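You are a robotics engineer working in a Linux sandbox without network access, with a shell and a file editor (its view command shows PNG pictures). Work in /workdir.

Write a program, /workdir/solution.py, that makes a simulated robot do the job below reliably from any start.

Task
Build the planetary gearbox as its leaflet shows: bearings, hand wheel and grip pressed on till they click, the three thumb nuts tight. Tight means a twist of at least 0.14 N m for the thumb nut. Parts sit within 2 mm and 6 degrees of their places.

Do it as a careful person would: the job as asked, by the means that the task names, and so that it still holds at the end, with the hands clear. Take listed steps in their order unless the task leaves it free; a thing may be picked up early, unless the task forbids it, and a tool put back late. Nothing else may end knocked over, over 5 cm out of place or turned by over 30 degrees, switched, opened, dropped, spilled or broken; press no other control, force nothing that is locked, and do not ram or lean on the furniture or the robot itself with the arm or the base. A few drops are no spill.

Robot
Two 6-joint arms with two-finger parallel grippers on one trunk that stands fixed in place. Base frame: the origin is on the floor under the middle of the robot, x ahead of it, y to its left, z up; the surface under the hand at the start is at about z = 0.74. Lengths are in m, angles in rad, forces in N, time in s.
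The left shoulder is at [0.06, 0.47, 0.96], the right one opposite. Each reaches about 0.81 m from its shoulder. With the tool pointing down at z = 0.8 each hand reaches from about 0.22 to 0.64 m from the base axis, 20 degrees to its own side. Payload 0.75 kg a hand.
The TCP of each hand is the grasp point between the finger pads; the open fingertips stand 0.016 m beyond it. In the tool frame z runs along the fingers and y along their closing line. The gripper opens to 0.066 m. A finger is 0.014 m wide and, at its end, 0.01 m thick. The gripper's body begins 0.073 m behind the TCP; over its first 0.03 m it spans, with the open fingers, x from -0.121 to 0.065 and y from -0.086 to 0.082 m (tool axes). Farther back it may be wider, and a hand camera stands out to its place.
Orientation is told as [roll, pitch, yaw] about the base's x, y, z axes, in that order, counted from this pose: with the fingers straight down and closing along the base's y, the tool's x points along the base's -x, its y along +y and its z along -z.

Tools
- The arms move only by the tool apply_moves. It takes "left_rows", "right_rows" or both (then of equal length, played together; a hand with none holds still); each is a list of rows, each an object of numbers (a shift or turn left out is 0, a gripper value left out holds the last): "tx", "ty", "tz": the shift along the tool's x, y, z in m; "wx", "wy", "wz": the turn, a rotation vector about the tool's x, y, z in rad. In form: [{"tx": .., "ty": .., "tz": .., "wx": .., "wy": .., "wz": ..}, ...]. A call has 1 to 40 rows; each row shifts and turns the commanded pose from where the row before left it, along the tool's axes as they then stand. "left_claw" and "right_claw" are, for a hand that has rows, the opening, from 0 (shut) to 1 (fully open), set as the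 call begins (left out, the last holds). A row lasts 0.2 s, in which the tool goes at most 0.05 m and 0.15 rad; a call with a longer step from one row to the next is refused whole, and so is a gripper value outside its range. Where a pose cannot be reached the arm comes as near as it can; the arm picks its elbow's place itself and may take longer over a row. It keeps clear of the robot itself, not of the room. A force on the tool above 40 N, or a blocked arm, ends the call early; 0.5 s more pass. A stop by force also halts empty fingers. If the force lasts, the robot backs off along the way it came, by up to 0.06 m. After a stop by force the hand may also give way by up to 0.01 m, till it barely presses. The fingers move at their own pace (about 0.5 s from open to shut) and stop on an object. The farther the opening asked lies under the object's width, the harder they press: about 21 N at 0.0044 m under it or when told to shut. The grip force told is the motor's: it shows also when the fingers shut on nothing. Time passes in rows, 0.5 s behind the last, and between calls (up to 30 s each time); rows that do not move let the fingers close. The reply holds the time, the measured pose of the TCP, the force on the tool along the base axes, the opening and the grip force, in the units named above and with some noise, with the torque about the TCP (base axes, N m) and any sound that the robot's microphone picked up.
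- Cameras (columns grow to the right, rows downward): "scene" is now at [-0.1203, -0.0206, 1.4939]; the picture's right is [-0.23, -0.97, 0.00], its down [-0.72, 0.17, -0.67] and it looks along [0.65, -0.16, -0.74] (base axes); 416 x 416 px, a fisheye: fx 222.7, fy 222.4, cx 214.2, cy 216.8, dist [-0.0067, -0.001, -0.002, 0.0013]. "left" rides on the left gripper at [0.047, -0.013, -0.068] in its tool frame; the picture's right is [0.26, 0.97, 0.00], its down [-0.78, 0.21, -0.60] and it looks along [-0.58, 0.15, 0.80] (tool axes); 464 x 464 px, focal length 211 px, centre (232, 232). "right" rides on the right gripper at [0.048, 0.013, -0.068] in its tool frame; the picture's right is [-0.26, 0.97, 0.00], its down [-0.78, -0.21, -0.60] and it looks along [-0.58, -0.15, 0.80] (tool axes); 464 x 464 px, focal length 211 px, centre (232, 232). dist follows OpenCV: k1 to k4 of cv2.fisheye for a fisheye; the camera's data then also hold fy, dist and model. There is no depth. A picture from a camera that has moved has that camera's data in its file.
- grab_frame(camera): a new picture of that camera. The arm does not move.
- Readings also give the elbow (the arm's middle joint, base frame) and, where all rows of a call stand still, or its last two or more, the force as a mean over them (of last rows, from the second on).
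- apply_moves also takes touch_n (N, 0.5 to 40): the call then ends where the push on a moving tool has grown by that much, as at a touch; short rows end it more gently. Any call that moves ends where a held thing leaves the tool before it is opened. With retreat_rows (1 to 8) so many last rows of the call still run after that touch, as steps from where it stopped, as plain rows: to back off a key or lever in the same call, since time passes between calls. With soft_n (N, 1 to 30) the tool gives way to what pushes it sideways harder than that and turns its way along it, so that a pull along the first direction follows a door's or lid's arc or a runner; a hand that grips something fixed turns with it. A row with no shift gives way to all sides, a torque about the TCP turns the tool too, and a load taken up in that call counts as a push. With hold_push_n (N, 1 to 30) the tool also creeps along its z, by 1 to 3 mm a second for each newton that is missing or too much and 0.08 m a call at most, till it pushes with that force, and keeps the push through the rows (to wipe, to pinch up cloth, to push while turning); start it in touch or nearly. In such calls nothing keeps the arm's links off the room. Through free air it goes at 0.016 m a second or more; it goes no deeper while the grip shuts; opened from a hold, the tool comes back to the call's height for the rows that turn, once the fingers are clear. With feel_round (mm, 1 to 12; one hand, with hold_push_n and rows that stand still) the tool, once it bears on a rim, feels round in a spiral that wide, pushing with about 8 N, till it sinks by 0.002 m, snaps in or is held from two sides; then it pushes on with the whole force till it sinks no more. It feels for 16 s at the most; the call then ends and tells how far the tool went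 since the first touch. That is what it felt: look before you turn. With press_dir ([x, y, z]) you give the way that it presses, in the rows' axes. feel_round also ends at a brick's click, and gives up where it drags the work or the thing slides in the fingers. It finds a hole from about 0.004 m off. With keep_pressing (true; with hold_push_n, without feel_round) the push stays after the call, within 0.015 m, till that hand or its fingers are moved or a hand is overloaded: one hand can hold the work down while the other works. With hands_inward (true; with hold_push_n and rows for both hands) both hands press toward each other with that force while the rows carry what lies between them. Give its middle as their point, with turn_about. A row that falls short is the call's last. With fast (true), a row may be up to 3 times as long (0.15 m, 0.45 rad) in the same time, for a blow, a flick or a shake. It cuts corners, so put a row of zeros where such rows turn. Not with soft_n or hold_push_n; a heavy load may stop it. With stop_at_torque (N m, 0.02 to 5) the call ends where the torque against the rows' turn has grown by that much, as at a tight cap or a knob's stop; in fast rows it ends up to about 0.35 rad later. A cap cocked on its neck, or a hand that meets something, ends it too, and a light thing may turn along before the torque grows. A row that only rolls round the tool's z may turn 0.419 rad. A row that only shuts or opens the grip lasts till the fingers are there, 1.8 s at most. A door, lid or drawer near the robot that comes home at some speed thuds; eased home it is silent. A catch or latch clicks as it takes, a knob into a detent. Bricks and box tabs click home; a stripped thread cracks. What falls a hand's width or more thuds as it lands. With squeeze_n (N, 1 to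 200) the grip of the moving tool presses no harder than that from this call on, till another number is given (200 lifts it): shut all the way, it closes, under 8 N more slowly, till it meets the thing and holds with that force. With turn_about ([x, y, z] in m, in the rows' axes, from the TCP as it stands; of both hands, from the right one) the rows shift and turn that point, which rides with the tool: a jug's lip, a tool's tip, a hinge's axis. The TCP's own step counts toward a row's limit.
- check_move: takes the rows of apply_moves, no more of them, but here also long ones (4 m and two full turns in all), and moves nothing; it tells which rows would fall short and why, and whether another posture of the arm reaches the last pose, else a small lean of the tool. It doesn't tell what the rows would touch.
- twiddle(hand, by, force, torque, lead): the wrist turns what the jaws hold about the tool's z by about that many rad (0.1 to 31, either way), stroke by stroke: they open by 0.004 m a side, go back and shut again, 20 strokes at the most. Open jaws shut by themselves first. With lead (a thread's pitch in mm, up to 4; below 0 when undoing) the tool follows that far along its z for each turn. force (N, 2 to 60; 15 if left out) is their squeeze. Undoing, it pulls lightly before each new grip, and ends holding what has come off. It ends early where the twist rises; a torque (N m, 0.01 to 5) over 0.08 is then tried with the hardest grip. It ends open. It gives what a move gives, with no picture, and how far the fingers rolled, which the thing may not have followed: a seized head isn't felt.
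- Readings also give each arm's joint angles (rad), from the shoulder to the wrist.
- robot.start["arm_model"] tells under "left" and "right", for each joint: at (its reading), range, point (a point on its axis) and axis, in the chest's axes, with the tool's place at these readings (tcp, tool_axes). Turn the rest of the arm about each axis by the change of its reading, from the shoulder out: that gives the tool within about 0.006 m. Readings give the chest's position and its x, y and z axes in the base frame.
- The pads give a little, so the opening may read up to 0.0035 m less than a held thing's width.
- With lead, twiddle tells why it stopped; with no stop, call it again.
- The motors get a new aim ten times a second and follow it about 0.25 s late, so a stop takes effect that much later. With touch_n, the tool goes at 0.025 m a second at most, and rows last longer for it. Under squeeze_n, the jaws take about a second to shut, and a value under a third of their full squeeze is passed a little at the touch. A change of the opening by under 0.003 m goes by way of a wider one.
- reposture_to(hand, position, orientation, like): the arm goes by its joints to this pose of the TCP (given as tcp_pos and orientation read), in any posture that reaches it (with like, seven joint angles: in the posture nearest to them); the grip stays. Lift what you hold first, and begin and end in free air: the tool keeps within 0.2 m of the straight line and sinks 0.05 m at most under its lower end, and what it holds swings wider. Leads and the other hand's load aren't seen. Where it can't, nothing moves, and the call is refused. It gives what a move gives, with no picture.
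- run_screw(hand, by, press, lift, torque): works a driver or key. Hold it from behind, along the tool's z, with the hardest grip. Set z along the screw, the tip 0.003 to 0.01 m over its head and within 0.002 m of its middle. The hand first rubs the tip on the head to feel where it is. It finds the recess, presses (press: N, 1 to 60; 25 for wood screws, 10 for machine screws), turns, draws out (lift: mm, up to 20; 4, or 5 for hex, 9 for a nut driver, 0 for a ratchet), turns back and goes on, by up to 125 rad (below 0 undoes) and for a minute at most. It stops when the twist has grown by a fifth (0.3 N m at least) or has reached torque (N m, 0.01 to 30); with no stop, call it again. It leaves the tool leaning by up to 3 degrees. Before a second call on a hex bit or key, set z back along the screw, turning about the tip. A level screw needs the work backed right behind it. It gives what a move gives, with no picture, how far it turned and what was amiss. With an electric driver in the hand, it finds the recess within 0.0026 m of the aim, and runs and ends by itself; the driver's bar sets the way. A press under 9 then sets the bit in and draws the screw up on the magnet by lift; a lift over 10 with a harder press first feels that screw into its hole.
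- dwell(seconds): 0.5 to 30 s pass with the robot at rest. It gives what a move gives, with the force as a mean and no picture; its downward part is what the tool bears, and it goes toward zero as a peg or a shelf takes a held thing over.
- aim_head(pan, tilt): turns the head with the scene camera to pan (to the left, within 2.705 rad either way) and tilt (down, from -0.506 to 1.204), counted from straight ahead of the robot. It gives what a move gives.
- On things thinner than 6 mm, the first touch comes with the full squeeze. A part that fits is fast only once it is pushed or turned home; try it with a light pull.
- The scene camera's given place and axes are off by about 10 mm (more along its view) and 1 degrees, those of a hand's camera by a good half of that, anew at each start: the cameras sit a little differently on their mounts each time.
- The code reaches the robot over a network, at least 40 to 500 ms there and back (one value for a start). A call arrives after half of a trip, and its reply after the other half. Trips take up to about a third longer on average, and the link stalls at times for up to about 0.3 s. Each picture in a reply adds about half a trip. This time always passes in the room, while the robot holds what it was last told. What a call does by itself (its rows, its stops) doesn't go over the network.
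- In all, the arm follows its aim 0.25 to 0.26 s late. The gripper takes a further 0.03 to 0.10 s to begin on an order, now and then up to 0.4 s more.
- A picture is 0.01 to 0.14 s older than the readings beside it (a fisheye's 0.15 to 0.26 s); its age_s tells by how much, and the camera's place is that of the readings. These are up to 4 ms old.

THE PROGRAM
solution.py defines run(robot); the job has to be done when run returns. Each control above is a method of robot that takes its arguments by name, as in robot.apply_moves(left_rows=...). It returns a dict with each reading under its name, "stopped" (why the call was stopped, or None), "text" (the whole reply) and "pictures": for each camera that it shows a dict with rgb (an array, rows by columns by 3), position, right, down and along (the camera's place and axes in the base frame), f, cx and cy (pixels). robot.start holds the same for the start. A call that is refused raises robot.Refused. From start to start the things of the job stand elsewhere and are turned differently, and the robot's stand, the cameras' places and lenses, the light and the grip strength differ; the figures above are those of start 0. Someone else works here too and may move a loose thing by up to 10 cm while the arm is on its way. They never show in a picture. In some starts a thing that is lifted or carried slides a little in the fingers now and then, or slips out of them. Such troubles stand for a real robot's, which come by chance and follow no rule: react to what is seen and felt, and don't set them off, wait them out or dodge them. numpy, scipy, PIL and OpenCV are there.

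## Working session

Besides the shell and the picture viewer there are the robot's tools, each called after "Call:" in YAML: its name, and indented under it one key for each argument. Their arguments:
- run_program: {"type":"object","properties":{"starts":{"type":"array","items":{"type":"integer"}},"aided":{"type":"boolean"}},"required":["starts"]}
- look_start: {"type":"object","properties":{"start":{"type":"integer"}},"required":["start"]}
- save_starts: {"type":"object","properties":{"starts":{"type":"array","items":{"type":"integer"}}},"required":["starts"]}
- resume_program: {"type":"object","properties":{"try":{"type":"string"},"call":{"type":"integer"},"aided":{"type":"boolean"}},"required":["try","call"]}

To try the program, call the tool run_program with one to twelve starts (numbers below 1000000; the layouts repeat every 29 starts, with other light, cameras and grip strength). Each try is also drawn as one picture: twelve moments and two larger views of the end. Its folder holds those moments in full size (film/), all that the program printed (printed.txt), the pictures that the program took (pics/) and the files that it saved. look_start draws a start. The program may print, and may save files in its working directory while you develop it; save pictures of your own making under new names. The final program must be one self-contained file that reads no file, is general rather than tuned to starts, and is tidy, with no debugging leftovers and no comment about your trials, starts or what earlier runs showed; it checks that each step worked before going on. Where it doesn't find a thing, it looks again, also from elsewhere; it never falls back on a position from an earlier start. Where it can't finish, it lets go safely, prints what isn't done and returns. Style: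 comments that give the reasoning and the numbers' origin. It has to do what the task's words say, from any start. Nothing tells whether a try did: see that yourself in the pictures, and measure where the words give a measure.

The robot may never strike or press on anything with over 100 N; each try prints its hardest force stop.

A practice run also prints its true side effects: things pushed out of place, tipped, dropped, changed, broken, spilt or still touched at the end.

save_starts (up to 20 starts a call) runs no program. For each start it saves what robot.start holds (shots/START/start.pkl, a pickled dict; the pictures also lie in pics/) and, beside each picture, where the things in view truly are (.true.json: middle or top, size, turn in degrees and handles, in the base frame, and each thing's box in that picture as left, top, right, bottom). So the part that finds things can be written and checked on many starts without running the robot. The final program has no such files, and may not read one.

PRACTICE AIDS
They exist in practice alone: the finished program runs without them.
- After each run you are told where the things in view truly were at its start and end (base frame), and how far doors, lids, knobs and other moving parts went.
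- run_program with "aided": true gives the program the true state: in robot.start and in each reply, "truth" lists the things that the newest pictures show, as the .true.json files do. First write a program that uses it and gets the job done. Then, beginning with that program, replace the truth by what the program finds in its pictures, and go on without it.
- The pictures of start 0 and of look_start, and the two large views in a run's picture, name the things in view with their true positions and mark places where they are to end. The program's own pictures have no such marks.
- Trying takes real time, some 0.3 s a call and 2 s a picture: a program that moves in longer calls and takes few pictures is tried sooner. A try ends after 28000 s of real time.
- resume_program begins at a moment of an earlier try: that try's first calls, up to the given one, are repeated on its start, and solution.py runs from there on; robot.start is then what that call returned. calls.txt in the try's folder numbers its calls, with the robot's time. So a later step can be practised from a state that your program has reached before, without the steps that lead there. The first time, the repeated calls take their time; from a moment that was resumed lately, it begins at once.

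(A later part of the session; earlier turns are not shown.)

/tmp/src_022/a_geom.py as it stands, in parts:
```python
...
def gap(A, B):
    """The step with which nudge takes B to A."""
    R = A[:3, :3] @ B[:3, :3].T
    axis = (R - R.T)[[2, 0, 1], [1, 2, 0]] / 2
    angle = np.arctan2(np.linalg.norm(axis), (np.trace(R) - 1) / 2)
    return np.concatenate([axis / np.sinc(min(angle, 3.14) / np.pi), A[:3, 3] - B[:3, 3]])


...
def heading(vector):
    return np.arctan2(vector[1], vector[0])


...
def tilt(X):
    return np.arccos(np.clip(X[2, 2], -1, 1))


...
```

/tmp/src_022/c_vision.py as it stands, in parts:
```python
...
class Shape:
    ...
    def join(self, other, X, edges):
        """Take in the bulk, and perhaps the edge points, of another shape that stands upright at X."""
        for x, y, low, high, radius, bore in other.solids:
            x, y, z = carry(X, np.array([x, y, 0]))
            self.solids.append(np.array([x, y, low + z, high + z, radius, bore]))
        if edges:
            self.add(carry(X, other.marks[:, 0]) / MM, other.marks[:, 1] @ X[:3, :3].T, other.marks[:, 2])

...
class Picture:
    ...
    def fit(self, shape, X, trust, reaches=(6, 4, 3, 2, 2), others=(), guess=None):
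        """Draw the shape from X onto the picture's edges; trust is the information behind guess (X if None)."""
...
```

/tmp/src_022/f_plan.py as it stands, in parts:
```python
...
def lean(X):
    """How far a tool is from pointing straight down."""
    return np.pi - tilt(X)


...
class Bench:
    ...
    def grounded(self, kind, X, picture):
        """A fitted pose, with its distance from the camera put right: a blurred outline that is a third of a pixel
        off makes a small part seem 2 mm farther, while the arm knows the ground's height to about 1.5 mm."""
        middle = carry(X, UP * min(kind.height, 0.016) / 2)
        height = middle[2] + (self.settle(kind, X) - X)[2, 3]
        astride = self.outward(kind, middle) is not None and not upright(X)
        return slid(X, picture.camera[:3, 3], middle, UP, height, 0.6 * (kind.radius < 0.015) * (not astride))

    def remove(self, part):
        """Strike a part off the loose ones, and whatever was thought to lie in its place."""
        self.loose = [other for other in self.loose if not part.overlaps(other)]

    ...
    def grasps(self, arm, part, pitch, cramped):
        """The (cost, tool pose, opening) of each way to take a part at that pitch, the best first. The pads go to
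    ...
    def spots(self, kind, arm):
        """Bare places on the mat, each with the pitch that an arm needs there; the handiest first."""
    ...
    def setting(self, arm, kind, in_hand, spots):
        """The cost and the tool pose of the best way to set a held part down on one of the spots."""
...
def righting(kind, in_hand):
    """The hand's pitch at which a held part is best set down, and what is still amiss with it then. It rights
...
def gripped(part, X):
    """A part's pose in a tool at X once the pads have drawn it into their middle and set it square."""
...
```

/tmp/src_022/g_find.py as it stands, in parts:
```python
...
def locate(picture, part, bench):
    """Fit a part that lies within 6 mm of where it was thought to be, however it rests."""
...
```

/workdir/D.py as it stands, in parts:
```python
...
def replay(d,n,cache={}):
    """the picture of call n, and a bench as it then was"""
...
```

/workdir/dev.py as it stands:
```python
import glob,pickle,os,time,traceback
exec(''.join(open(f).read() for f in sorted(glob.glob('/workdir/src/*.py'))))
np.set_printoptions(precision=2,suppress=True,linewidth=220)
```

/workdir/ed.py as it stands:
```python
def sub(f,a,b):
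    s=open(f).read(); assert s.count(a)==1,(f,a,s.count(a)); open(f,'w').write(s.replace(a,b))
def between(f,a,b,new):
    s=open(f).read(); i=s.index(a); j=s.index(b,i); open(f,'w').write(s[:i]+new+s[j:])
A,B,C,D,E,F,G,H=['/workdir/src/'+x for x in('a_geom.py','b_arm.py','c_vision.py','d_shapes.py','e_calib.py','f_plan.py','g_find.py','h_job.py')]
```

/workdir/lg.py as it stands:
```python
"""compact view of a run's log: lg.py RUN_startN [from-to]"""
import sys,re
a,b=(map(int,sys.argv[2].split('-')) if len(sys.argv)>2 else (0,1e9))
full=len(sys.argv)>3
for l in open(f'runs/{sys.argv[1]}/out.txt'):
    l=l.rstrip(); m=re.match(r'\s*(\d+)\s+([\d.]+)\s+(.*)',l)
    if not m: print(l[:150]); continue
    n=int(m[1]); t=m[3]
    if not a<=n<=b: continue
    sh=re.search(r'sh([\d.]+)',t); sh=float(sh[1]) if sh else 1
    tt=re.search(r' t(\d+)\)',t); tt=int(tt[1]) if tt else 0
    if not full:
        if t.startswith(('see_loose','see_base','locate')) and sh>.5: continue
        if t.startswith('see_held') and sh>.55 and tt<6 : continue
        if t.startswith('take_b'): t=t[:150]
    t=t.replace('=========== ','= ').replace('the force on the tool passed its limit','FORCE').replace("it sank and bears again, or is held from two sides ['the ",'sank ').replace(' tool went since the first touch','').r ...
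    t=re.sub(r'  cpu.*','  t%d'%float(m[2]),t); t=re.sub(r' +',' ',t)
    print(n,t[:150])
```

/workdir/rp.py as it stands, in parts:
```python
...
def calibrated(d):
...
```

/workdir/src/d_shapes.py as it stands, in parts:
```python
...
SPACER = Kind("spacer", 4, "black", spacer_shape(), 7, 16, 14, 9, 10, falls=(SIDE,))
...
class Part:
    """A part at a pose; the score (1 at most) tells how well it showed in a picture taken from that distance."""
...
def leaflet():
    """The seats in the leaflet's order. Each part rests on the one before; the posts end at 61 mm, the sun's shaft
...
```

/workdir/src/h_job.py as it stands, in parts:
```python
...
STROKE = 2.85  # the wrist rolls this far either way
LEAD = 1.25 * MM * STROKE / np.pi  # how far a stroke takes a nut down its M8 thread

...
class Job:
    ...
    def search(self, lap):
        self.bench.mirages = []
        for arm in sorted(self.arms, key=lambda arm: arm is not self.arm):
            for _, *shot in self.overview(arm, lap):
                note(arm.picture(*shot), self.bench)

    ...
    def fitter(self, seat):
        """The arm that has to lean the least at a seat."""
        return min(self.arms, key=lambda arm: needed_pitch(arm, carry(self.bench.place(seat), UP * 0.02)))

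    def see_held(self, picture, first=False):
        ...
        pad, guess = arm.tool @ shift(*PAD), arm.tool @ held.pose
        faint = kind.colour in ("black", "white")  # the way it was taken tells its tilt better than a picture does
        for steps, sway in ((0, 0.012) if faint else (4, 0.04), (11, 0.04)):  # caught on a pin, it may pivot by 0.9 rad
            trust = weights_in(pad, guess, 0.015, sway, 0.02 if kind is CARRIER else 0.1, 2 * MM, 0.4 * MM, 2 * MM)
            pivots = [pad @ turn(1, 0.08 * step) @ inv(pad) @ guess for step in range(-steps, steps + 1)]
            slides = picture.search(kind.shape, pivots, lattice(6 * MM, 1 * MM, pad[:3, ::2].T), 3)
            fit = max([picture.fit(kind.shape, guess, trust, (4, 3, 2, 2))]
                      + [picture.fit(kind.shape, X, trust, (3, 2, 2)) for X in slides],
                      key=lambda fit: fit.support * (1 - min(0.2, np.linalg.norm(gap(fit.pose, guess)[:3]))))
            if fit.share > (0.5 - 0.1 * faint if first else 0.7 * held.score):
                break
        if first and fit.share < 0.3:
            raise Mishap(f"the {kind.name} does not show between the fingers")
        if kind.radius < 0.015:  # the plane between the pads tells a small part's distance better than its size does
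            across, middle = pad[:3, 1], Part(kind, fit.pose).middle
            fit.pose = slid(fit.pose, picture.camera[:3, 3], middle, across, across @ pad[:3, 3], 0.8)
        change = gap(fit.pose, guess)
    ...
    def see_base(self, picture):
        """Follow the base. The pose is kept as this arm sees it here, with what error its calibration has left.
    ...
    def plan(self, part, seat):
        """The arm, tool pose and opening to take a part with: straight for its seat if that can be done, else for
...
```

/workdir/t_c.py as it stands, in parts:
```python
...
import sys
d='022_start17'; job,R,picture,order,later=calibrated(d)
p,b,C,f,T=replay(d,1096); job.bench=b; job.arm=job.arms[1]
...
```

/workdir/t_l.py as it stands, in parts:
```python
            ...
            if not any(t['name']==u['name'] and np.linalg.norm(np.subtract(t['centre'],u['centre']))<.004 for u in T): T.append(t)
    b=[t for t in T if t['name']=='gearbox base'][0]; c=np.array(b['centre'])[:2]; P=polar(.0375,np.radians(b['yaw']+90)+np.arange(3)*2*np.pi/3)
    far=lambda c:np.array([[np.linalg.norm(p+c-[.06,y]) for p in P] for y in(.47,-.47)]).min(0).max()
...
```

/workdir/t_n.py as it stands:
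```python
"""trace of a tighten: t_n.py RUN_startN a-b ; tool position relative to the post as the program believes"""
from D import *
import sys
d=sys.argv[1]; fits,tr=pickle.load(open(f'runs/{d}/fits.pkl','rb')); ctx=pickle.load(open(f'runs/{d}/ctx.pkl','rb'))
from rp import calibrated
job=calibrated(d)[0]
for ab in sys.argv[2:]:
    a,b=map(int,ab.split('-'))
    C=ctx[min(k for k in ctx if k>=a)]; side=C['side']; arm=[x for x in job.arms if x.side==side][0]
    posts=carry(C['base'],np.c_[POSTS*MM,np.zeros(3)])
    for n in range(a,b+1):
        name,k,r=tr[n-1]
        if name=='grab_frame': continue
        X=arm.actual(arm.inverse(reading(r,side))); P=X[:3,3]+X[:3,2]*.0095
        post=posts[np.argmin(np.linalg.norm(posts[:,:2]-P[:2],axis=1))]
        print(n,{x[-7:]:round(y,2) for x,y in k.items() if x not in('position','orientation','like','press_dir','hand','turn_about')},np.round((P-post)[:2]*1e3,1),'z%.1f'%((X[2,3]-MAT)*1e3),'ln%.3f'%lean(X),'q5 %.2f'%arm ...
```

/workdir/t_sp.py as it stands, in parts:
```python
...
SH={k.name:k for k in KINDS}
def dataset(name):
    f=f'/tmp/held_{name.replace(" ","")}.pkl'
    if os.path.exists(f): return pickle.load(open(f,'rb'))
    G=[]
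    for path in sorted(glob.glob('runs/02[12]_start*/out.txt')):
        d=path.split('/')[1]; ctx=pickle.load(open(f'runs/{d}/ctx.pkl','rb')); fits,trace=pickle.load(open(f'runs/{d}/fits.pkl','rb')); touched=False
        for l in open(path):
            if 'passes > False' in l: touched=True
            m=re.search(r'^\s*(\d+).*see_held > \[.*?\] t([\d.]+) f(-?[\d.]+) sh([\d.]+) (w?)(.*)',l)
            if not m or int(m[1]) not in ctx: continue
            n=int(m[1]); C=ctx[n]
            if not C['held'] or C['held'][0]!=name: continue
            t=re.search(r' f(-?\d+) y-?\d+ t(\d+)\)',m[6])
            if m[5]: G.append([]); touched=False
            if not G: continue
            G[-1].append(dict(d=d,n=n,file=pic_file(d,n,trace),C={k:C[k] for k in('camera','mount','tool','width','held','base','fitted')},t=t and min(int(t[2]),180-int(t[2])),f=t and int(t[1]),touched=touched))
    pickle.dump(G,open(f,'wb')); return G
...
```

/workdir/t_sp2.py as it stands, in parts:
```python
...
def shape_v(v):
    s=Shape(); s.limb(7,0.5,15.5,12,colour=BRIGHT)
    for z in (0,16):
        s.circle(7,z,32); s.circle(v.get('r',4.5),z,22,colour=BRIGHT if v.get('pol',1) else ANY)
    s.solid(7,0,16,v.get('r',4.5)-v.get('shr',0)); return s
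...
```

View /workdir/v/a.png

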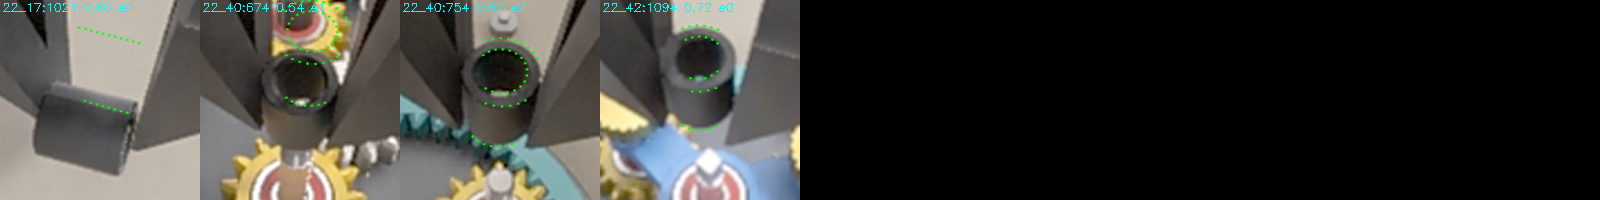

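```bash
cd /workdir; cat > /tmp/e.py <<'E'
from ed import *
sub(H,"key=lambda fit: fit.support * (1 - min(0.2, np.linalg.norm(gap(fit.pose, guess)[:3]))))","key=lambda fit: fit.support * (1 - min(0.2, np.linalg.norm(gap(fit.pose, guess) * FARTHER))))")
sub(H,"LEAD = 1.25","FARTHER = np.repeat([1, 30], 3)  # weighs a turn (rad) against a shift (m)\nLEAD = 1.25")
E
PYTHONPATH=. python3 /tmp/e.py; python3 t_sp.py spacer
cat > t_ls.py <<'E'
"""re-run locate on logged pictures: t_ls.py kind"""
from t_sp import *
from t_sp2 import shape_v
name=sys.argv[1]; kind=SH[name]; out=[]
for path in sorted(glob.glob('runs/02[12]_start*/out.txt')):
    d=path.split('/')[1]
    for l in open(path):
        m=re.search(r'^\s*(\d+).*locate > \[(.*?)\] t(\d+) sh([\d.]+) sc([\d.]+) (.*)',l)
        if not m: continue
        n=int(m[1]); p,b,C,F,T=replay(d,n); F=[f for f in F if f[1]=='locate' and f[3]==name and abs(f[5]-float(m[4]))<.006]
        if not F: continue
        part=Part(kind,F[0][4]); b.remove(part); r=[]
        for pol in (1,0):
            SPACER.shape=shape_v(dict(pol=pol)); f=locate(p,part,b); r.append((round(f.share,2),round(f.support),round(np.degrees(tilt(f.pose)))))
        print(d[1:3]+'_'+d[9:],n,m[5],*r,re.sub(r'T\(\d+,-?\d+','T(',m[6]))
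E
python3 t_ls.py spacer | awk '{ if ($0 ~ /T\(-\)/ || $0 !~ / t(0|180)\)/ || substr($4,2,4)+0<0.6 || substr($7,2,4)+0<0.6) print }' | head -60
```

```text
n 294 tilt p50/90/98 [0.8 1.8 2.5] >7: 0 step p50/90/98 [0.2 0.4 1.8] >2: 4 share p10/50 [0.56 0.64]
['22_17:1021', '22_40:674']
21_5 448 0.95 (np.float64(0.82), 29, 1) (np.float64(0.83), 28, 1) T( f0 y52 t0) 
21_9 444 0.73 (np.float64(0.89), 32, 0) (np.float64(0.89), 32, 0) T( f0 y140 t0) 
21_9 483 0.83 (np.float64(0.75), 25, 0) (np.float64(0.74), 24, 0) T( f0 y126 t0) 
21_9 524 0.93 (np.float64(0.76), 26, 0) (np.float64(0.81), 29, 0) T( f-8 y-140 t0) 
22_12 470 0.90 (np.float64(0.63), 21, 0) (np.float64(0.61), 21, 0) T( f-8 y140 t0) 
22_12 493 0.90 (np.float64(0.87), 30, 1) (np.float64(0.87), 30, 1) T( f0 y113 t0) 
22_12 544 0.84 (np.float64(0.87), 25, 0) (np.float64(0.87), 25, 0) T( f0 y101 t0) 
22_12 593 0.85 (np.float64(0.85), 28, 0) (np.float64(0.85), 28, 0) T( f0 y69 t0) 
22_12 1014 0.89 (np.float64(0.63), 22, 0) (np.float64(0.66), 22, 0) T( f-8 y-104 t0) 
22_12 1028 0.91 (np.float64(0.76), 29, 1) (np.float64(0.76), 29, 1) T( f-8 y-104 t0) 
22_12 1055 0.84 (np.float64(0.72), 21, 0) (np.float64(0.72), 21, 0) T( f0 y15 t0) 
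22_15 516 0.69 (np.float64(0.85), 31, 0) (np.float64(0.89), 33, 0) T( f0 y17 t0) 
22_15 563 0.93 (np.float64(0.79), 30, 1) (np.float64(0.79), 30, 1) T( f-8 y-110 t0) 
22_15 588 0.89 (np.float64(0.93), 35, 0) (np.float64(0.93), 35, 0) T( f0 y-26 t0) 
22_15 627 0.97 (np.float64(0.82), 29, 0) (np.float64(0.82), 29, 0) T( f-8 y-139 t0) 
22_15 652 0.84 (np.float64(0.93), 35, 0) (np.float64(0.93), 35, 0) T( f0 y-138 t0) 
22_17 424 0.84 (np.float64(0.44), 7, 90) (np.float64(0.42), 7, 90) T( f-9 y-84 t90) 
22_17 440 0.84 (np.float64(0.7), 27, 1) (np.float64(0.7), 27, 1) T( f-8 y-121 t0) 
22_17 488 0.93 (np.float64(0.54), 10, 89) (np.float64(0.42), 4, 90) T( f-1 y-180 t90) 
22_17 502 0.83 (np.float64(0.81), 26, 0) (np.float64(0.81), 26, 0) T( f0 y-129 t0) 
22_17 541 0.97 (np.float64(0.71), 21, 1) (np.float64(0.71), 21, 1) T( f0 y50 t0) 
22_17 609 0.90 (np.float64(0.52), 7, 90) (np.float64(0.52), 7, 90) T( f-1 y-26 t90) 
22_17 620 0.91 (np.float64(0.61), 7, 90) (np.float64(0.61), 7, 90) T( f-1 y-26 t90) 
22_17 647 0.92 (np.float64(0.51), 5, 90) (np.float64(0.53), 5, 90) T( f-1 y-180 t90) 
22_17 672 0.91 (np.float64(0.87), 31, 0) (np.float64(0.87), 31, 0) T( f0 y134 t180) 
22_17 706 0.91 (np.float64(0.56), 14, 90) (np.float64(0.64), 15, 90) T( f-1 y-119 t90) 
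22_17 732 0.92 (np.float64(0.55), 13, 90) (np.float64(0.54), 11, 90) T( f-1 y-120 t90) 
22_17 755 0.91 (np.float64(0.57), 13, 90) (np.float64(0.55), 13, 90) T( f-1 y-119 t90) 
22_17 778 0.93 (np.float64(0.59), 17, 90) (np.float64(0.59), 13, 90) T( f-1 y-120 t90) 
22_17 800 0.90 (np.float64(0.64), 15, 90) (np.float64(0.66), 17, 90) T( f-1 y-121 t90) 
22_17 826 0.94 (np.float64(0.6), 19, 90) (np.float64(0.63), 17, 90) T( f-1 y-119 t90) 
22_17 850 0.92 (np.float64(0.63), 15, 90) (np.float64(0.63), 15, 90) T( f-1 y-119 t90) 
22_17 877 0.95 (np.float64(0.59), 17, 90) (np.float64(0.58), 14, 90) T( f-1 y-119 t90) 
22_17 900 0.90 (np.float64(0.62), 16, 90) (np.float64(0.63), 17, 90) T( f-1 y-121 t90) 
22_17 923 0.90 (np.float64(0.62), 16, 90) (np.float64(0.62), 16, 90) T( f-1 y-120 t90) 
22_17 950 0.89 (np.float64(0.58), 13, 90) (np.float64(0.58), 13, 90) T( f-1 y60 t90) 
22_17 973 0.91 (np.float64(0.62), 16, 90) (np.float64(0.62), 15, 90) T( f-1 y60 t90) 
22_17 1002 0.95 (np.float64(0.6), 18, 90) (np.float64(0.6), 18, 90) T( f-1 y61 t90) 
22_17 1029 0.95 (np.float64(0.44), 6, 91) (np.float64(0.43), 6, 89) T( f-1 y-32 t90) 
22_17 1052 0.86 (np.float64(0.83), 31, 0) (np.float64(0.83), 30, 0) T( f0 y75 t180) 
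22_3 464 0.82 (np.float64(0.85), 24, 0) (np.float64(0.85), 24, 0) T( f0 y-96 t0) 
22_3 509 0.91 (np.float64(0.77), 25, 1) (np.float64(0.83), 27, 1) T( f0 y-93 t0) 
22_3 575 0.70 (np.float64(0.85), 26, 0) (np.float64(0.85), 26, 0) T( f0 y-75 t0) 
22_31 524 0.89 (np.float64(0.85), 33, 0) (np.float64(0.85), 33, 0) T( f0 y-168 t0) 
22_31 562 0.77 (np.float64(0.92), 42, 0) (np.float64(0.92), 42, 0) T( f-8 y-133 t0) 
22_31 603 0.87 (np.float64(0.92), 38, 0) (np.float64(0.92), 38, 0) T( f0 y110 t0) 
22_36 607 0.89 (np.float64(0.82), 33, 0) (np.float64(0.83), 35, 0) T( f0 y155 t0) 
22_36 663 0.91 (np.float64(0.62), 21, 1) (np.float64(0.63), 20, 0) T( f-8 y-77 t0) 
22_36 686 0.89 (np.float64(0.94), 31, 0) (np.float64(0.94), 31, 0) T( f0 y29 t0) 
22_36 727 0.84 (np.float64(0.79), 24, 1) (np.float64(0.79), 24, 1) T( f0 y155 t0) 
22_36 1179 0.81 (np.float64(0.81), 26, 0) (np.float64(0.81), 26, 0) T( f0 y-90 t0) 
22_36 1231 0.84 (np.float64(0.9), 33, 0) (np.float64(0.9), 33, 0) T( f0 y-72 t0) 
22_37 632 0.91 (np.float64(0.79), 23, 0) (np.float64(0.79), 23, 0) T( f-8 y12 t0) 
22_37 674 0.89 (np.float64(0.79), 24, 0) (np.float64(0.79), 24, 0) T( f-8 y108 t0) 
22_37 702 0.87 (np.float64(0.95), 39, 0) (np.float64(0.95), 39, 0) T( f0 y-179 t0) 
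22_37 748 0.84 (np.float64(0.76), 23, 0) (np.float64(0.76), 23, 0) T( f0 y111 t0) 
22_40 551 0.92 (np.float64(0.8), 22, 0) (np.float64(0.8), 22, 0) T( f0 y123 t0) 
22_40 576 0.84 (np.float64(0.91), 31, 0) (np.float64(0.91), 31, 0) T( f0 y-165 t0) 
22_40 614 0.99 (np.float64(0.73), 26, 0) (np.float64(0.73), 26, 0) T( f-8 y69 t0) 
22_40 632 0.89 (np.float64(0.68), 20, 1) (np.float64(0.68), 20, 1) T( f0 y61 t0) 
```

```bash
cd /workdir; cat > t_ly.py <<'E'
from rp import *
import sys
d='022_start17'; job,R,picture,order,later=calibrated(d)
for n in (609,706,755):
    p,b,C,f,T=replay(d,n); job.bench=b; job.arm=[a for a in job.arms if a.side==C['side']][0]
    b.clutter[:]=False
    part=Part(SPACER,b.grounded(SPACER,f[0][4],p)); print(n,part.pose[:3,3].round(3),round(np.degrees(heading(part.pose[:,2]))),[round(np.hypot(*(part.pose[:3,3]-a.shoulder)[:2]),2) for a in job.arms],[round(np.degrees(heading(part.pose[:3,3]-a.shoulder))) for a in job.arms])
    b.remove(part); b.loose.append(part); seat=[s for s in leaflet() if s.kind is SPACER][2]; spots=b.spots(SPACER,job.fitter(seat))
    for pitch in (-.5,0,.3,.5,.6,.7,.8,.85):
        for arm in job.arms:
            g=b.grasps(arm,part,pitch,False)
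            if g: print(' ',pitch,arm.side,[(round(c,2),round(np.degrees(heading(-X[:,0]))),np.round(righting(SPACER,gripped(part,X)),2).tolist(),round(b.setting(arm,SPACER,gripped(part,X),spots)[0],2)) for c,X,o in g[:3]])
    r=job.plan(part,seat); print(r[0].side,lean(r[1]))
E
python3 t_ly.py | sed 's/np.float64//g'; python3 lg.py 022_start17 700-760 1
```

```text
609 [0.35 0.1  0.76] 65 [(0.47), (0.64)] [-51, 63]
  -0.5 left [((0.33), -115, [1.09, 0.85], (1.7)), ((0.39), 65, [1.09, 0.85], (1.7)), ((0.43), 155, [2.0, 0.0], (2.01))]
  -0.5 right [((0.76), -125, [1.09, 0.85], (1.83)), ((0.92), -105, [1.09, 0.85], (1.83))]
  0 left [((0.06), -115, [2.0, 0.0], (2.01)), ((0.1), -25, [2.0, 0.0], (2.01)), ((0.1), 65, [2.0, 0.0], (2.01))]
  0.3 left [((0.22), -25, [2.0, 0.0], (2.01)), ((0.27), -115, [2.15, 0.3], (2.31)), ((0.29), 65, [2.15, 0.3], (2.31))]
  0.3 right [((0.44), 65, [2.15, 0.3], (2.49)), ((0.82), 55, [2.15, 0.3], (2.49)), ((0.84), 75, [2.15, 0.3], (2.49))]
  0.5 left [((0.41), 65, [2.25, 0.5], (2.63)), ((0.42), -25, [2.0, 0.0], (2.01)), ((0.42), -115, [2.25, 0.5], (2.63))]
  0.5 right [((0.26), 65, [2.25, 0.5], (2.7)), ((0.62), 55, [2.25, 0.5], (2.7)), ((0.74), 75, [2.25, 0.5], (2.7))]
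  0.6 left [((0.47), 65, [2.3, 0.6], (2.77)), ((0.49), -115, [2.3, 0.6], (2.77)), ((0.54), -25, [2.0, 0.0], (2.01))]
  0.6 right [((0.31), 65, [2.3, 0.6], (2.88)), ((0.69), 55, [2.3, 0.6], (2.88)), ((0.84), 75, [2.3, 0.6], (2.88))]
  0.7 left [((0.56), -115, [1.24, -0.55], (1.6)), ((0.56), 65, [1.24, -0.55], (1.61)), ((0.65), -25, [2.0, 0.0], (2.01))]
  0.7 right [((0.77), 55, [1.24, -0.55], (1.81)), ((1.03), 75, [1.24, -0.55], (1.81))]
  0.8 left [((0.62), -115, [0.94, -0.55], (1.3)), ((0.74), -25, [2.0, 0.0], (2.01)), ((0.76), 65, [0.94, -0.55], (1.31))]
  0.85 left [((0.66), -115, [0.79, -0.55], (1.15)), ((0.78), -25, [2.0, 0.0], (2.01)), ((0.96), 55, [0.79, -0.55], (1.16))]
left 0.8500000000000001
706 [0.53 0.3  0.76] 152 [(0.5), (0.9)] [-20, 59]
  -0.5 left [((0.35), 62, [2.0, 0.0], (2.01)), ((0.37), -118, [2.0, 0.0], (2.01)), ((0.69), 52, [2.0, 0.0], (2.01))]
  0 left [((0.01), -28, [2.0, 0.0], (2.02)), ((0.07), 62, [2.0, 0.0], (2.01)), ((0.09), -118, [2.0, 0.0], (2.01))]
  0.3 left [((0.17), -28, [2.15, 0.3], (2.32)), ((0.28), 62, [2.0, 0.0], (2.01)), ((0.29), -118, [2.0, 0.0], (2.01))]
  0.5 left [((0.41), -118, [2.0, 0.0], (2.01)), ((0.41), 62, [2.0, 0.0], (2.01)), ((0.52), 152, [2.25, 0.5], (2.59))]
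  0.6 left [((0.47), -118, [2.0, 0.0], (2.01)), ((0.48), 62, [2.0, 0.0], (2.01)), ((0.81), -128, [2.0, 0.0], (2.01))]
  0.7 left [((0.53), -118, [2.0, 0.0], (2.01)), ((0.54), 62, [2.0, 0.0], (2.01)), ((0.87), -128, [2.0, 0.0], (2.01))]
  0.8 left [((0.59), -118, [2.0, 0.0], (2.01)), ((0.93), 62, [2.0, 0.0], (2.01)), ((0.93), -128, [2.0, 0.0], (2.01))]
  0.85 left [((0.62), -118, [2.0, 0.0], (2.01)), ((0.96), -128, [2.0, 0.0], (2.01)), ((0.97), -108, [2.0, 0.0], (2.01))]
left 0.0
755 [0.54 0.3  0.76] 152 [(0.51), (0.91)] [-19, 58]
  -0.5 left [((0.35), 62, [2.0, 0.0], (2.01)), ((0.37), -118, [2.0, 0.0], (2.01)), ((0.69), 52, [2.0, 0.0], (2.01))]
  0 left [((0.01), -28, [2.0, 0.0], (2.02)), ((0.07), 62, [2.0, 0.0], (2.01)), ((0.09), -118, [2.0, 0.0], (2.01))]
  0.3 left [((0.17), -28, [2.15, 0.3], (2.33)), ((0.28), 62, [2.0, 0.0], (2.01)), ((0.29), -118, [2.0, 0.0], (2.01))]
  0.5 left [((0.41), -118, [2.0, 0.0], (2.01)), ((0.41), 62, [2.0, 0.0], (2.01)), ((0.72), -38, [2.25, 0.5], (2.59))]
  0.6 left [((0.47), -118, [2.0, 0.0], (2.01)), ((0.48), 62, [2.0, 0.0], (2.01)), ((0.81), -128, [2.0, 0.0], (2.01))]
  0.7 left [((0.53), -118, [2.0, 0.0], (2.01)), ((0.54), 62, [2.0, 0.0], (2.01)), ((0.87), -128, [2.0, 0.0], (2.01))]
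  0.8 left [((0.59), -118, [2.0, 0.0], (2.01)), ((0.6), 62, [2.0, 0.0], (2.01)), ((0.94), -108, [2.0, 0.0], (2.01))]
  0.85 left [((0.62), -118, [2.0, 0.0], (2.01)), ((0.75), 62, [2.0, 0.0], (2.01)), ((0.97), -108, [2.0, 0.0], (2.01))]
left 0.0
the fingers did not get down beside the spacer
the spacer has turned in the fingers
the spacer is no longer where it was
the spacer has turned in the fingers
the spacer is no longer where it was
702 sight [ 0.1 -0. -1.4] t0.6 y55 sh0.59 T(410,41 r37 f27 y153 t180)
702 build = spacer t1253
706 locate [526.1 302.8 755. ] t90 sh0.58 sc0.91 T(522,306 f-1 y-119 t90)
706 plan left lean0.00 z17.5 cpu5.2
710 see_loose [526.6 302.8 754.9] t90 sh0.56
713 see_loose [526.7 303.2 755.2] t91 sh0.56
715 see_loose [526.4 303. 755.4] t91 sh0.51
720 see_held [11.2 -0.4 9.2] t86.6 f50.5 sh0.53 w12.8 T(524,310 f41 y-119 t92)
720 set_down
724 see_held [11.1 -0.5 9.3] t89.4 f39.0 sh0.47 T(518,256 f28 y-121 t95)
732 locate [520.2 253. 754.7] t90 sh0.57 sc0.92 T(516,256 f-1 y-120 t90)
732 plan left lean0.00 z17.5 cpu5.1
736 see_loose [521. 253.3 755.3] t91 sh0.57
738 see_loose [520.8 253.4 755.2] t91 sh0.53
743 see_held [11.8 0.6 8.8] t89.0 f49.4 sh0.58 w12.6 T(518,259 f39 y-119 t95)
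743 set_down
747 see_held [11.8 0.6 8.8] t88.9 f37.0 sh0.59 T(534,303 f25 y-120 t95)
755 locate [539.3 302.2 754.1] t90 sh0.57 sc0.91 T(533,302 f-1 y-119 t90)
755 plan left lean0.00 z17.5 cpu5.4
759 see_loose [538.3 299.4 755.2] t90 sh0.56
the spacer could not be brought into a hold that suits its seat
the spacer could not be brought into a hold that suits its seat
the fingers' opening does not fit the spacer
the fingers' opening does not fit the spacer
no hand can get at this carrier
no hand can get at this carrier
no hand can get at this carrier
no hand can get at this carrier
no hand can get at this carrier
no hand can get at this carrier
no hand can get at this carrier
no hand can get at this carrier
Stopped: the carrier could not be fitted. Not fitted: carrier, ball bearing, thumb nut, thumb nut, thumb nut, spacer, hand wheel, grip
```

```bash
cd /workdir; python3 lg.py 022_start17 420-672 1 | grep -v '^[a-zS]' | grep -v see_base | cut -c1-110 | awk 'NR<16 || (NR>22 && NR<48) || NR>62'
```

```text
420 sight [-0.1 0.1 -0.5] t0.2 y56 sh0.96 T(447,39 r1 f12 y-84 t0)
420 build = spacer t709
424 locate [317.9 87. 747.5] t90 sh0.56 sc0.84 T(312,82 f-9 y-84 t90)
424 plan left lean0.80 z11.3 cpu9.2
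428 see_loose [317.3 85.1 748.8] t93 sh0.40
431 see_loose [316.6 85. 748.3] t95 sh0.38
432 ! ["left hand out of reach, approached as far as the arm can: row 3 (row 3: the arm would meet the robot's
433 ! ["left hand out of reach, approached as far as the arm can: row 1 (row 1: the arm would meet the robot's
433 recover
440 locate [670.2 206.2 739.8] t1 sh0.67 sc0.84 T(668,206 f-8 y-121 t0)
440 plan left lean0.40 z11.0
444 see_loose [666.4 207.8 741. ] t0 sh0.51
447 see_loose [666.2 207.5 741. ] t0 sh0.51
449 see_loose [666.2 207.8 741.1] t0 sh0.51
453 see_held [-0.9 0.1 21.8] t36.5 f30.0 sh0.45 w13.0 T(669,206 f30 y-120 t1)
475 recover
477 set_down
481 see_held [ 0.1 0.2 28.3] t6.6 f25.0 sh0.71 T(530,350 f23 y173 t71)
488 locate [532.9 347.6 753.1] t90 sh0.42 sc0.93 T(525,348 f-1 y-180 t90)
488 plan left lean0.00 z17.5 cpu5.0
492 recover
502 locate [ 368.8 -281.3 746.1] t0 sh0.82 sc0.83 T(369,-282 f0 y-129 t0)
502 plan right lean0.50 z18.9 cpu5.4
506 see_loose [ 367.6 -281.7 748.2] t0 sh0.80
509 see_loose [ 367.5 -281.8 748.3] t1 sh0.75
513 see_held [-1.9 -0.4 17.2] t2.8 f42.9 sh0.36 w12.7 T(369,-283 f41 y-130 t0)
517 see_held [-2.6 0. 19.5] t3.2 f87.9 sh0.32 T(463,74 r39 f86 y89 t3)
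522 see_held [-3.4 0.5 21.8] t3.3 f65.3 sh0.48 T(468,67 r36 f65 y89 t5)
527 see_held [-16.5 0.7 15.6] t41.1 f74.6 sh0.41 T(465,67 r34 f76 y90 t7)
527 recover
529 set_down
533 see_held [-16.5 0.7 15.6] t88.8 f28.0 sh0.25 T(358,111 f15 y-83 t53)
541 locate [ 638.3 -163.4 748.3] t1 sh0.72 sc0.97 T(636,-166 f0 y50 t0)
541 plan right lean0.50 z20.2
545 see_loose [ 636.3 -165.7 747.8] t1 sh0.59
548 see_loose [ 636.8 -165.3 748.1] t2 sh0.58
552 see_held [ 5. 0.1 16.5] t1.2 f41.9 sh0.69 w12.8 T(638,-168 f41 y49 t0)
556 see_held [ 5. 0. 16.5] t0.6 f90.4 sh0.77 T(461,68 r33 f89 y88 t1)
560 see_held [ 4.9 -0. 16.6] t0.7 f69.6 sh0.71 T(468,68 r37 f69 y87 t1)
560 line_up [-0.9 -0.5 42. ] lean0.48 q2 0.77
624 see_loose [353.4 104.9 756.9] t92 sh0.40
627 see_loose [353.1 103.6 755.7] t90 sh0.44
629 see_loose [351.9 102.7 754.9] t88 sh0.41
631 see_loose [352.4 102.1 755.1] t88 sh0.41
635 see_held [-2.8 0.2 6.5] t129.5 f53.4 sh0.69 w12.8 T(358,106 f36 y-39 t90)
635 set_down
639 see_held [-2.8 0.2 6.5] t88.7 f39.7 sh0.46 T(519,257 f20 y126 t132)
647 locate [526.5 357.1 756.9] t90 sh0.55 sc0.92 T(525,348 f-1 y-180 t90)
647 plan left lean0.85 z19.0 cpu5.9
651 see_loose [521.8 354. 755.9] t91 sh0.63
654 see_loose [522.4 352.6 756.2] t91 sh0.74
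657 see_loose [522.2 353. 756.2] t91 sh0.70
661 see_held [-4.4 -0.5 13.5] t124.5 f50.5 sh0.51 w12.7 T(526,349 f37 y-179 t90)
661 set_down
665 see_held [-4.7 0.4 16.9] t80.3 f34.2 sh0.42 T(528,304 f31 y-128 t125)
672 locate [525.9 253.3 748. ] t0 sh0.87 sc0.91 T(528,252 f0 y134 t180)
672 plan left lean0.00 z19.0
```

```bash
cd /workdir; grep -n "down lean" runs/022_start*/out.txt | sed 's/runs.022_start//; s/out.txt:[0-9]*://' | awk '{print $1,$2,$6,$8,$9}' | tr '\n' ';'; echo; grep -h "stroke\|twist" runs/022_start12/out.txt | head -12 | cut -c1-150
```

```text
12/ 767 0.00 6.8 z75.8;12/ 856 0.00 7.5 z76.9;12/ 959 0.00 7.4 z77.5;15/ 819 0.00 7.5 z78.1;3/ 764 0.00 6.7 z76.4;3/ 798 0.05 4.5 z75.7;3/ 842 0.00 0.4 z73.5;3/ 864 0.10 0.5 z72.1;3/ 931 0.00 7.2 z75.8;3/ 982 0.00 1.4 z74.4;3/1027 1483.6 above z73.3 q5;3/1049 1514.1 above z71.3 q5;31/ 801 0.00 7.8 z75.0;36/ 897 0.00 6.4 z76.6;36/ 984 0.00 7.6 z77.8;36/1076 1816.8 above z76.5 q5;37/ 913 0.05 7.0 z76.3;37/ 991 0.00 6.7 z77.1;37/1043 1795.9 above z72.7 q5;37/1065 1831.4 above z73.5 q5;37/1264 2196.7 above z77.2 q5;37/1293 2248.3 above z74.7 q5;37/1339 2336.9 above z73.5 q5;40/ 996 0.00 6.8 z77.5;40/1087 1547.7 above z77.5 q5;40/1180 1692.8 above z78.3 q5;42/ 724 0.00 6.8 z76.6;42/ 811 0.00 6.9 z75.6;42/ 966 0.00 6.7 z77.0;45/ 685 0.00 7.1 z77.9;45/ 792 0.00 7.6 z77.3;45/1012 1534.3 above z76.6 q5;47/ 908 0.00 6.6 z76.0;
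 772 1117.0   stroke 0 z73.9 q5 -2.84 w23.6 Tz 0.05 Fz -0.1 T(385,24 r37 f59 y-139 t0) [(358, 50, -15.0)]
 778 1127.9   stroke 1 z73.0 q5 -2.84 w23.4 Tz 0.07 Fz 0.7 T(385,24 r37 f58 y-109 t0) [(358, 50, -15.0)]
 784 1139.0   stroke 2 z71.7 q5 -2.83 w23.4 Tz 0.05 Fz 0.3 T(385,24 r38 f57 y-78 t0) [(358, 51, -15.0)]
 790 1150.1   stroke 3 z70.9 q5 -2.84 w23.5 Tz -0.01 Fz 2.2 T(385,24 r38 f56 y-49 t0) [(358, 51, -15.0)]
 796 1161.2   stroke 4 z69.5 q5 -2.84 w23.5 Tz 0.03 Fz -0.5 T(384,24 r37 f55 y-19 t0) [(358, 51, -15.0)]
 802 1172.2   stroke 5 z69.3 q5 -2.83 w23.9 Tz 0.12 Fz 0.6 T(384,24 r37 f54 y42 t0) [(358, 51, -16.0)]
 810 1180.9   twist > 0.28 [0.23, 0.27, 0.23, 0.28, 0.28] 
 811 1180.9   twisted z68.3 q5 -0.01 w23.3 Tz 0.28 Fz 2.7 T(385,24 r38 f54 y32 t0) [(358, 51, -15.0)]
 861 1256.2   stroke 0 z75.5 q5 -2.84 w23.6 Tz 0.0 Fz 2.8 T(-) [(358, 52, -15.0)]
 867 1267.2   stroke 1 z73.7 q5 -2.84 w23.7 Tz -0.03 Fz 1.9 T(-) [(358, 52, -15.0)]
 873 1278.2   stroke 2 z73.1 q5 -2.84 w23.3 Tz 0.03 Fz 1.2 T(-) [(358, 52, -15.0)]
 879 1289.1   stroke 3 z72.1 q5 -2.84 w23.5 Tz 0.03 Fz 1.7 T(-) [(358, 52, -15.0)]
```

```bash
cd /workdir; python3 t_n.py 022_start12 763-790 | cut -c1-125; echo; python3 t_n.py 022_start3 760-790 | cut -c1-125
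```

```text
763 {} [-1.1  3.8] z84.2 ln0.020 q5 -0.14 F [1.1, -1.7, 5.1] T 0.04 w29.9 
764 {} [-0.7  1.1] z92.2 ln0.005 q5 -0.12 F [3.0, -4.8, 4.2] T 0.03 w29.9 
765 {} [-0.6  0.3] z92.5 ln0.004 q5 -0.13 F [2.0, -3.3, 5.0] T 0.01 w29.9 
766 {} [0.1 1. ] z75.8 ln0.001 q5 -0.13 F [3.2, -3.8, 4.4] T -0.03 w29.9 
768 {} [-0.8  2.4] z75.1 ln0.007 q5 -0.13 F [-12.4, 17.6, 1.7] T 0.03 w29.9 
769 {} [-1.   2.1] z75.1 ln0.008 q5 2.85 F [-6.4, 8.7, 1.1] T -0.02 w29.9 
770 {'ueeze_n': 8, 'ft_claw': 0.0} [-1.2  2. ] z75.0 ln0.009 q5 2.85 F [-8.0, 10.5, 1.5] T 0.01 w23.6 
771 {} [-1.7  0.7] z73.9 ln0.007 q5 -2.84 F [-7.4, 7.9, -0.1] T 0.05 w23.6 
773 {'ueeze_n': 200, 'ft_claw': 0.46} [-1.3  1.1] z73.9 ln0.007 q5 -2.85 F [-2.2, 2.4, 1.5] T 0.06 w30.7 
774 {} [-1.3  1.1] z73.8 ln0.007 q5 -2.85 F [-3.5, 2.7, 2.3] T 0.06 w30.7 
775 {} [-1.7  1.4] z73.4 ln0.009 q5 2.83 F [-4.1, 4.9, 3.1] T -0.03 w30.7 
776 {'ueeze_n': 8, 'ft_claw': 0.0} [-1.   1.9] z73.5 ln0.011 q5 2.85 F [-13.9, 16.8, 0.1] T 0.08 w23.9 
777 {} [-0.7  0.3] z73.0 ln0.005 q5 -2.84 F [-9.2, 10.1, 0.7] T 0.07 w23.4 
779 {'ueeze_n': 200, 'ft_claw': 0.46} [-0.9  0.5] z72.9 ln0.005 q5 -2.85 F [-5.2, 5.1, 0.2] T 0.04 w30.6 
780 {} [-0.8  0.6] z72.9 ln0.005 q5 -2.85 F [-4.2, 3.6, 1.3] T 0.01 w30.6 
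781 {} [-0.8  0.5] z72.4 ln0.006 q5 2.85 F [3.8, -4.2, 2.0] T -0.02 w30.6 
782 {'ueeze_n': 8, 'ft_claw': 0.0} [-0.6  0.9] z72.3 ln0.007 q5 2.85 F [-3.4, 3.7, 0.8] T 0.04 w23.8 
783 {} [-0.2 -0.1] z71.7 ln0.003 q5 -2.83 F [-4.7, 7.7, 0.3] T 0.05 w23.4 
785 {'ueeze_n': 200, 'ft_claw': 0.46} [-0.3  1.1] z71.1 ln0.006 q5 -2.84 F [4.4, -5.6, 0.7] T 0.03 w30.5 
786 {} [-0.4  1.2] z71.0 ln0.006 q5 -2.84 F [7.3, -8.7, 1.6] T 0.05 w30.5 
787 {} [-0.7  1.5] z70.2 ln0.009 q5 2.85 F [2.7, -2.9, 0.5] T 0.0 w30.5 
788 {'ueeze_n': 8, 'ft_claw': 0.0} [-1.   2.1] z70.2 ln0.011 q5 2.85 F [3.9, -6.8, 3.4] T -0.01 w23.9 
789 {} [-0.2 -0.1] z70.9 ln0.004 q5 -2.84 F [11.2, -14.6, 2.2] T -0.01 w23.5 

760 {} [-2.   4.8] z80.6 ln0.033 q5 0.18 F [-8.1, 10.6, 2.2] T 0.0 w30.0 
761 {} [0.9 0.3] z93.3 ln0.006 q5 0.18 F [6.6, -7.7, 5.9] T 0.01 w30.0 
762 {} [ 0.1 -1. ] z95.0 ln0.007 q5 0.18 F [5.0, -6.9, 5.3] T 0.0 w30.0 
763 {} [ 1.  -0.5] z76.4 ln0.006 q5 0.18 F [5.3, -7.1, 4.9] T 0.03 w30.0 
765 {} [0.4 0.3] z76.2 ln0.003 q5 0.18 F [-11.8, 14.2, 0.4] T 0.04 w30.0 
766 {} [-0.6  1.1] z72.1 ln0.008 q5 2.84 F [12.2, -14.2, 3.0] T 0.0 w30.0 
767 {'ueeze_n': 8, 'ft_claw': 0.0} [-1.1  2.4] z71.7 ln0.015 q5 2.85 F [5.8, -6.5, 3.5] T -0.04 w23.9 
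768 {} [-0.1  1.2] z71.8 ln0.008 q5 -2.83 F [-19.9, 25.0, 0.3] T 0.01 w23.5 
770 {'ueeze_n': 200, 'ft_claw': 0.46} [-0.6  1.8] z73.2 ln0.014 q5 -2.85 F [-21.3, 24.7, -1.1] T 0.01 w30.5 
771 {} [-0.5  1.7] z73.3 ln0.014 q5 -2.85 F [-8.2, 11.0, 1.1] T 0.02 w30.5 
772 {} [-0.4  2.5] z69.1 ln0.013 q5 2.84 F [-2.5, 3.9, -0.8] T 0.03 w30.5 
773 {'ueeze_n': 8, 'ft_claw': 0.0} [-0.1  2.2] z69.0 ln0.011 q5 2.85 F [9.5, -10.5, 1.7] T -0.04 w23.9 
774 {} [0.7 1.8] z69.8 ln0.008 q5 -2.83 F [-6.3, 8.6, 0.1] T 0.09 w24.5 
776 {'ueeze_n': 200, 'ft_claw': 0.46} [0.1 2.7] z72.7 ln0.015 q5 -2.84 F [-17.9, 22.0, -1.1] T 0.04 w30.2 
777 {} [0.1 2.6] z72.8 ln0.014 q5 -2.84 F [-12.0, 15.2, 1.1] T 0.0 w30.2 
778 {} [ 5.4 10.9] z68.1 ln0.030 q5 2.83 F [-13.9, 24.7, -0.4] T -0.18 w29.7 
779 {'ueeze_n': 8, 'ft_claw': 0.0} [-0.4  7.3] z67.9 ln0.031 q5 2.85 F [13.8, -17.5, 4.3] T -0.01 w15.8 stopped in row 3 (lef
780 {} [ 5.  12.8] z68.0 ln0.037 q5 2.39 F [-11.4, 14.5, -1.9] T 0.08 w0.1 stopped in row 3 (left hand): the held thing left 
782 {'ueeze_n': 200, 'ft_claw': 0.46} [ 3.7 12.7] z66.2 ln0.038 q5 2.41 F [-15.8, 20.2, -2.0] T 0.04 w29.7 
783 {'ft_claw': 0.59} [ 6.7 13.5] z66.3 ln0.035 q5 2.41 F [8.6, -8.4, 2.0] T -0.07 w38.9 
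784 {} [ 7.2 13.2] z120.7 ln0.027 q5 2.44 F [-3.4, 4.2, -8.4] T 0.0 w39.1 
785 {} [ 8.2 13.7] z120.9 ln0.029 q5 2.41 F [16.9, -19.4, 2.0] T 0.03 w39.1 
786 {} [-0.1 -1.4] z118.1 ln0.330 q5 -0.04 F [16.5, -19.7, -2.7] T 0.04 w39.1 
787 {} [-0.3 -1.4] z118.2 ln0.332 q5 -0.04 F [11.1, -12.7, -2.8] T 0.03 w39.1 
788 {'ft_claw': 1.0} [-0.9 -1.8] z118.4 ln0.332 q5 -0.05 F [11.7, -12.5, -4.3] T -0.02 w66.1 
790 {} [ 1.3 -5.1] z107.5 ln0.023 q5 -0.17 F [-22.1, 26.8, -1.6] T 0.04 w66.1 
```

```bash
cd /workdir; cat > t_sb.py <<'E'
from t_sp import *
import time
for d in ('022_start12','022_start3','022_start37','022_start45','022_start40'):
    base=None; row=[]
    for l in open(f'runs/{d}/out.txt'):
        m=re.search(r'^\s*(\d+)\s+[\d.]+\s+(down lean|stroke \d).*\[\((-?\d+), (-?\d+), (-?[\d.]+)\)\]',l)
        if not m: continue
        p,b,C,F,T=replay(d,int(m[1])); tb=np.array([t for t in T if t['name']=='gearbox base'][0]['centre'])
        if m[2][0]=='d':
            if row: print(d[9:],' '.join(row))
            row=[]; base=b.base; off=None
        j=Job.__new__(Job); j.bench=b; b.base=base; j.held=None
        try: f=j.see_base(p)
        except Mishap: row.append('X'); continue
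        base=b.base; e=(base[:2,3]-tb[:2])*1e3
        if off is None: off=e
        row.append('(%.1f,%.1f|%d)'%(*(e-off),f.share*100))
    print(d[9:],' '.join(row))
E
python3 t_sb.py
```

```text
12 (0.0,0.0|64) (0.1,-0.5|64) (-0.0,-0.2|64) (0.2,-1.2|65) (0.0,-1.0|62) (-0.3,-0.8|60) (-0.0,-0.7|67)
12 (0.0,0.0|63) (0.2,0.0|66) (0.2,0.3|68) (0.1,0.2|68) (-0.0,0.4|66) (-0.2,0.6|69) (-0.3,0.6|69) (-0.1,0.8|69)
12 (0.0,0.0|66) (0.1,-1.0|64) (0.7,-0.9|62) (0.7,-0.7|62) (0.6,-0.8|64) (0.5,-0.5|65) (0.3,-0.6|60) (0.7,-0.3|61)
3 (0.0,0.0|60) (0.4,-0.5|54) (1.0,-0.7|55) (1.5,-0.8|63)
3 (0.0,0.0|65) (-0.4,0.1|57) (-0.9,-0.4|60) (-0.9,-0.2|55) (-7.9,-0.1|53)
3 (0.0,0.0|55) (3.2,-0.8|39)
3 (0.0,0.0|61) (0.2,-0.6|70)
3 (0.0,0.0|60) (-0.4,-0.2|69) (-0.6,-0.1|67) (0.2,-0.2|70) (0.0,-0.3|69) (-0.1,0.6|63) X
3 (0.0,0.0|59) (-0.8,0.1|64) (1.3,-6.6|52)
3 (0.0,0.0|65) (-0.1,0.7|66)
3 (0.0,0.0|58) (-0.9,0.5|68)
37 (0.0,0.0|65) (-0.9,1.2|58) (-1.1,1.1|60) (-6.7,1.4|42)
37 (0.0,0.0|58) X (-0.3,0.3|39) (0.4,0.2|41) (0.3,0.3|41) (0.3,1.1|39) (0.2,0.6|48)
37 (0.0,0.0|56) (2.1,1.3|52)
37 (0.0,0.0|56) (1.4,1.4|46) X
37 (0.0,0.0|58) (-0.5,0.5|52) X
37 (0.0,0.0|59) (1.2,0.5|47) (0.9,0.2|42) (0.1,0.5|49) (0.2,0.2|50) (0.7,0.6|61)
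37 (0.0,0.0|60) (0.1,-0.8|48) (0.5,-1.0|47)
45 (0.0,0.0|69) (-0.7,-0.7|68) (-0.7,-0.6|63) (-0.9,-0.3|65) (-1.4,-0.1|53) (-1.4,0.1|48) (-0.1,0.1|60) (-1.1,0.4|54)
45 (0.0,0.0|61) (0.4,0.3|51) (0.3,0.4|51) (-0.0,0.6|55) (-0.3,0.4|52) (0.1,0.9|51) (-0.0,0.7|51) (-0.4,-0.1|51)
45 (0.0,0.0|59) (-0.3,-0.1|69) (0.0,-0.0|65) (0.0,0.3|67) (-0.2,0.2|64) (-0.4,0.3|65) (-0.4,0.5|67) (-0.4,0.5|65)
40 (0.0,0.0|61) (0.3,1.2|52) (-0.2,1.2|52) (-0.1,1.1|54) (0.0,1.5|58) (0.0,0.5|55) (-0.3,0.9|53)
40 (0.0,0.0|61) (0.3,-0.2|62) (0.2,-0.0|60) (-0.1,-0.3|59) (0.5,-0.0|60) (0.4,0.0|60) (0.9,0.2|58)
40 (0.0,0.0|67) (0.9,-0.1|63) (0.7,-0.6|63) (0.8,0.5|61) (0.9,-0.4|65) (0.6,-0.6|62) (0.7,-0.7|63) (0.3,0.2|62)
```

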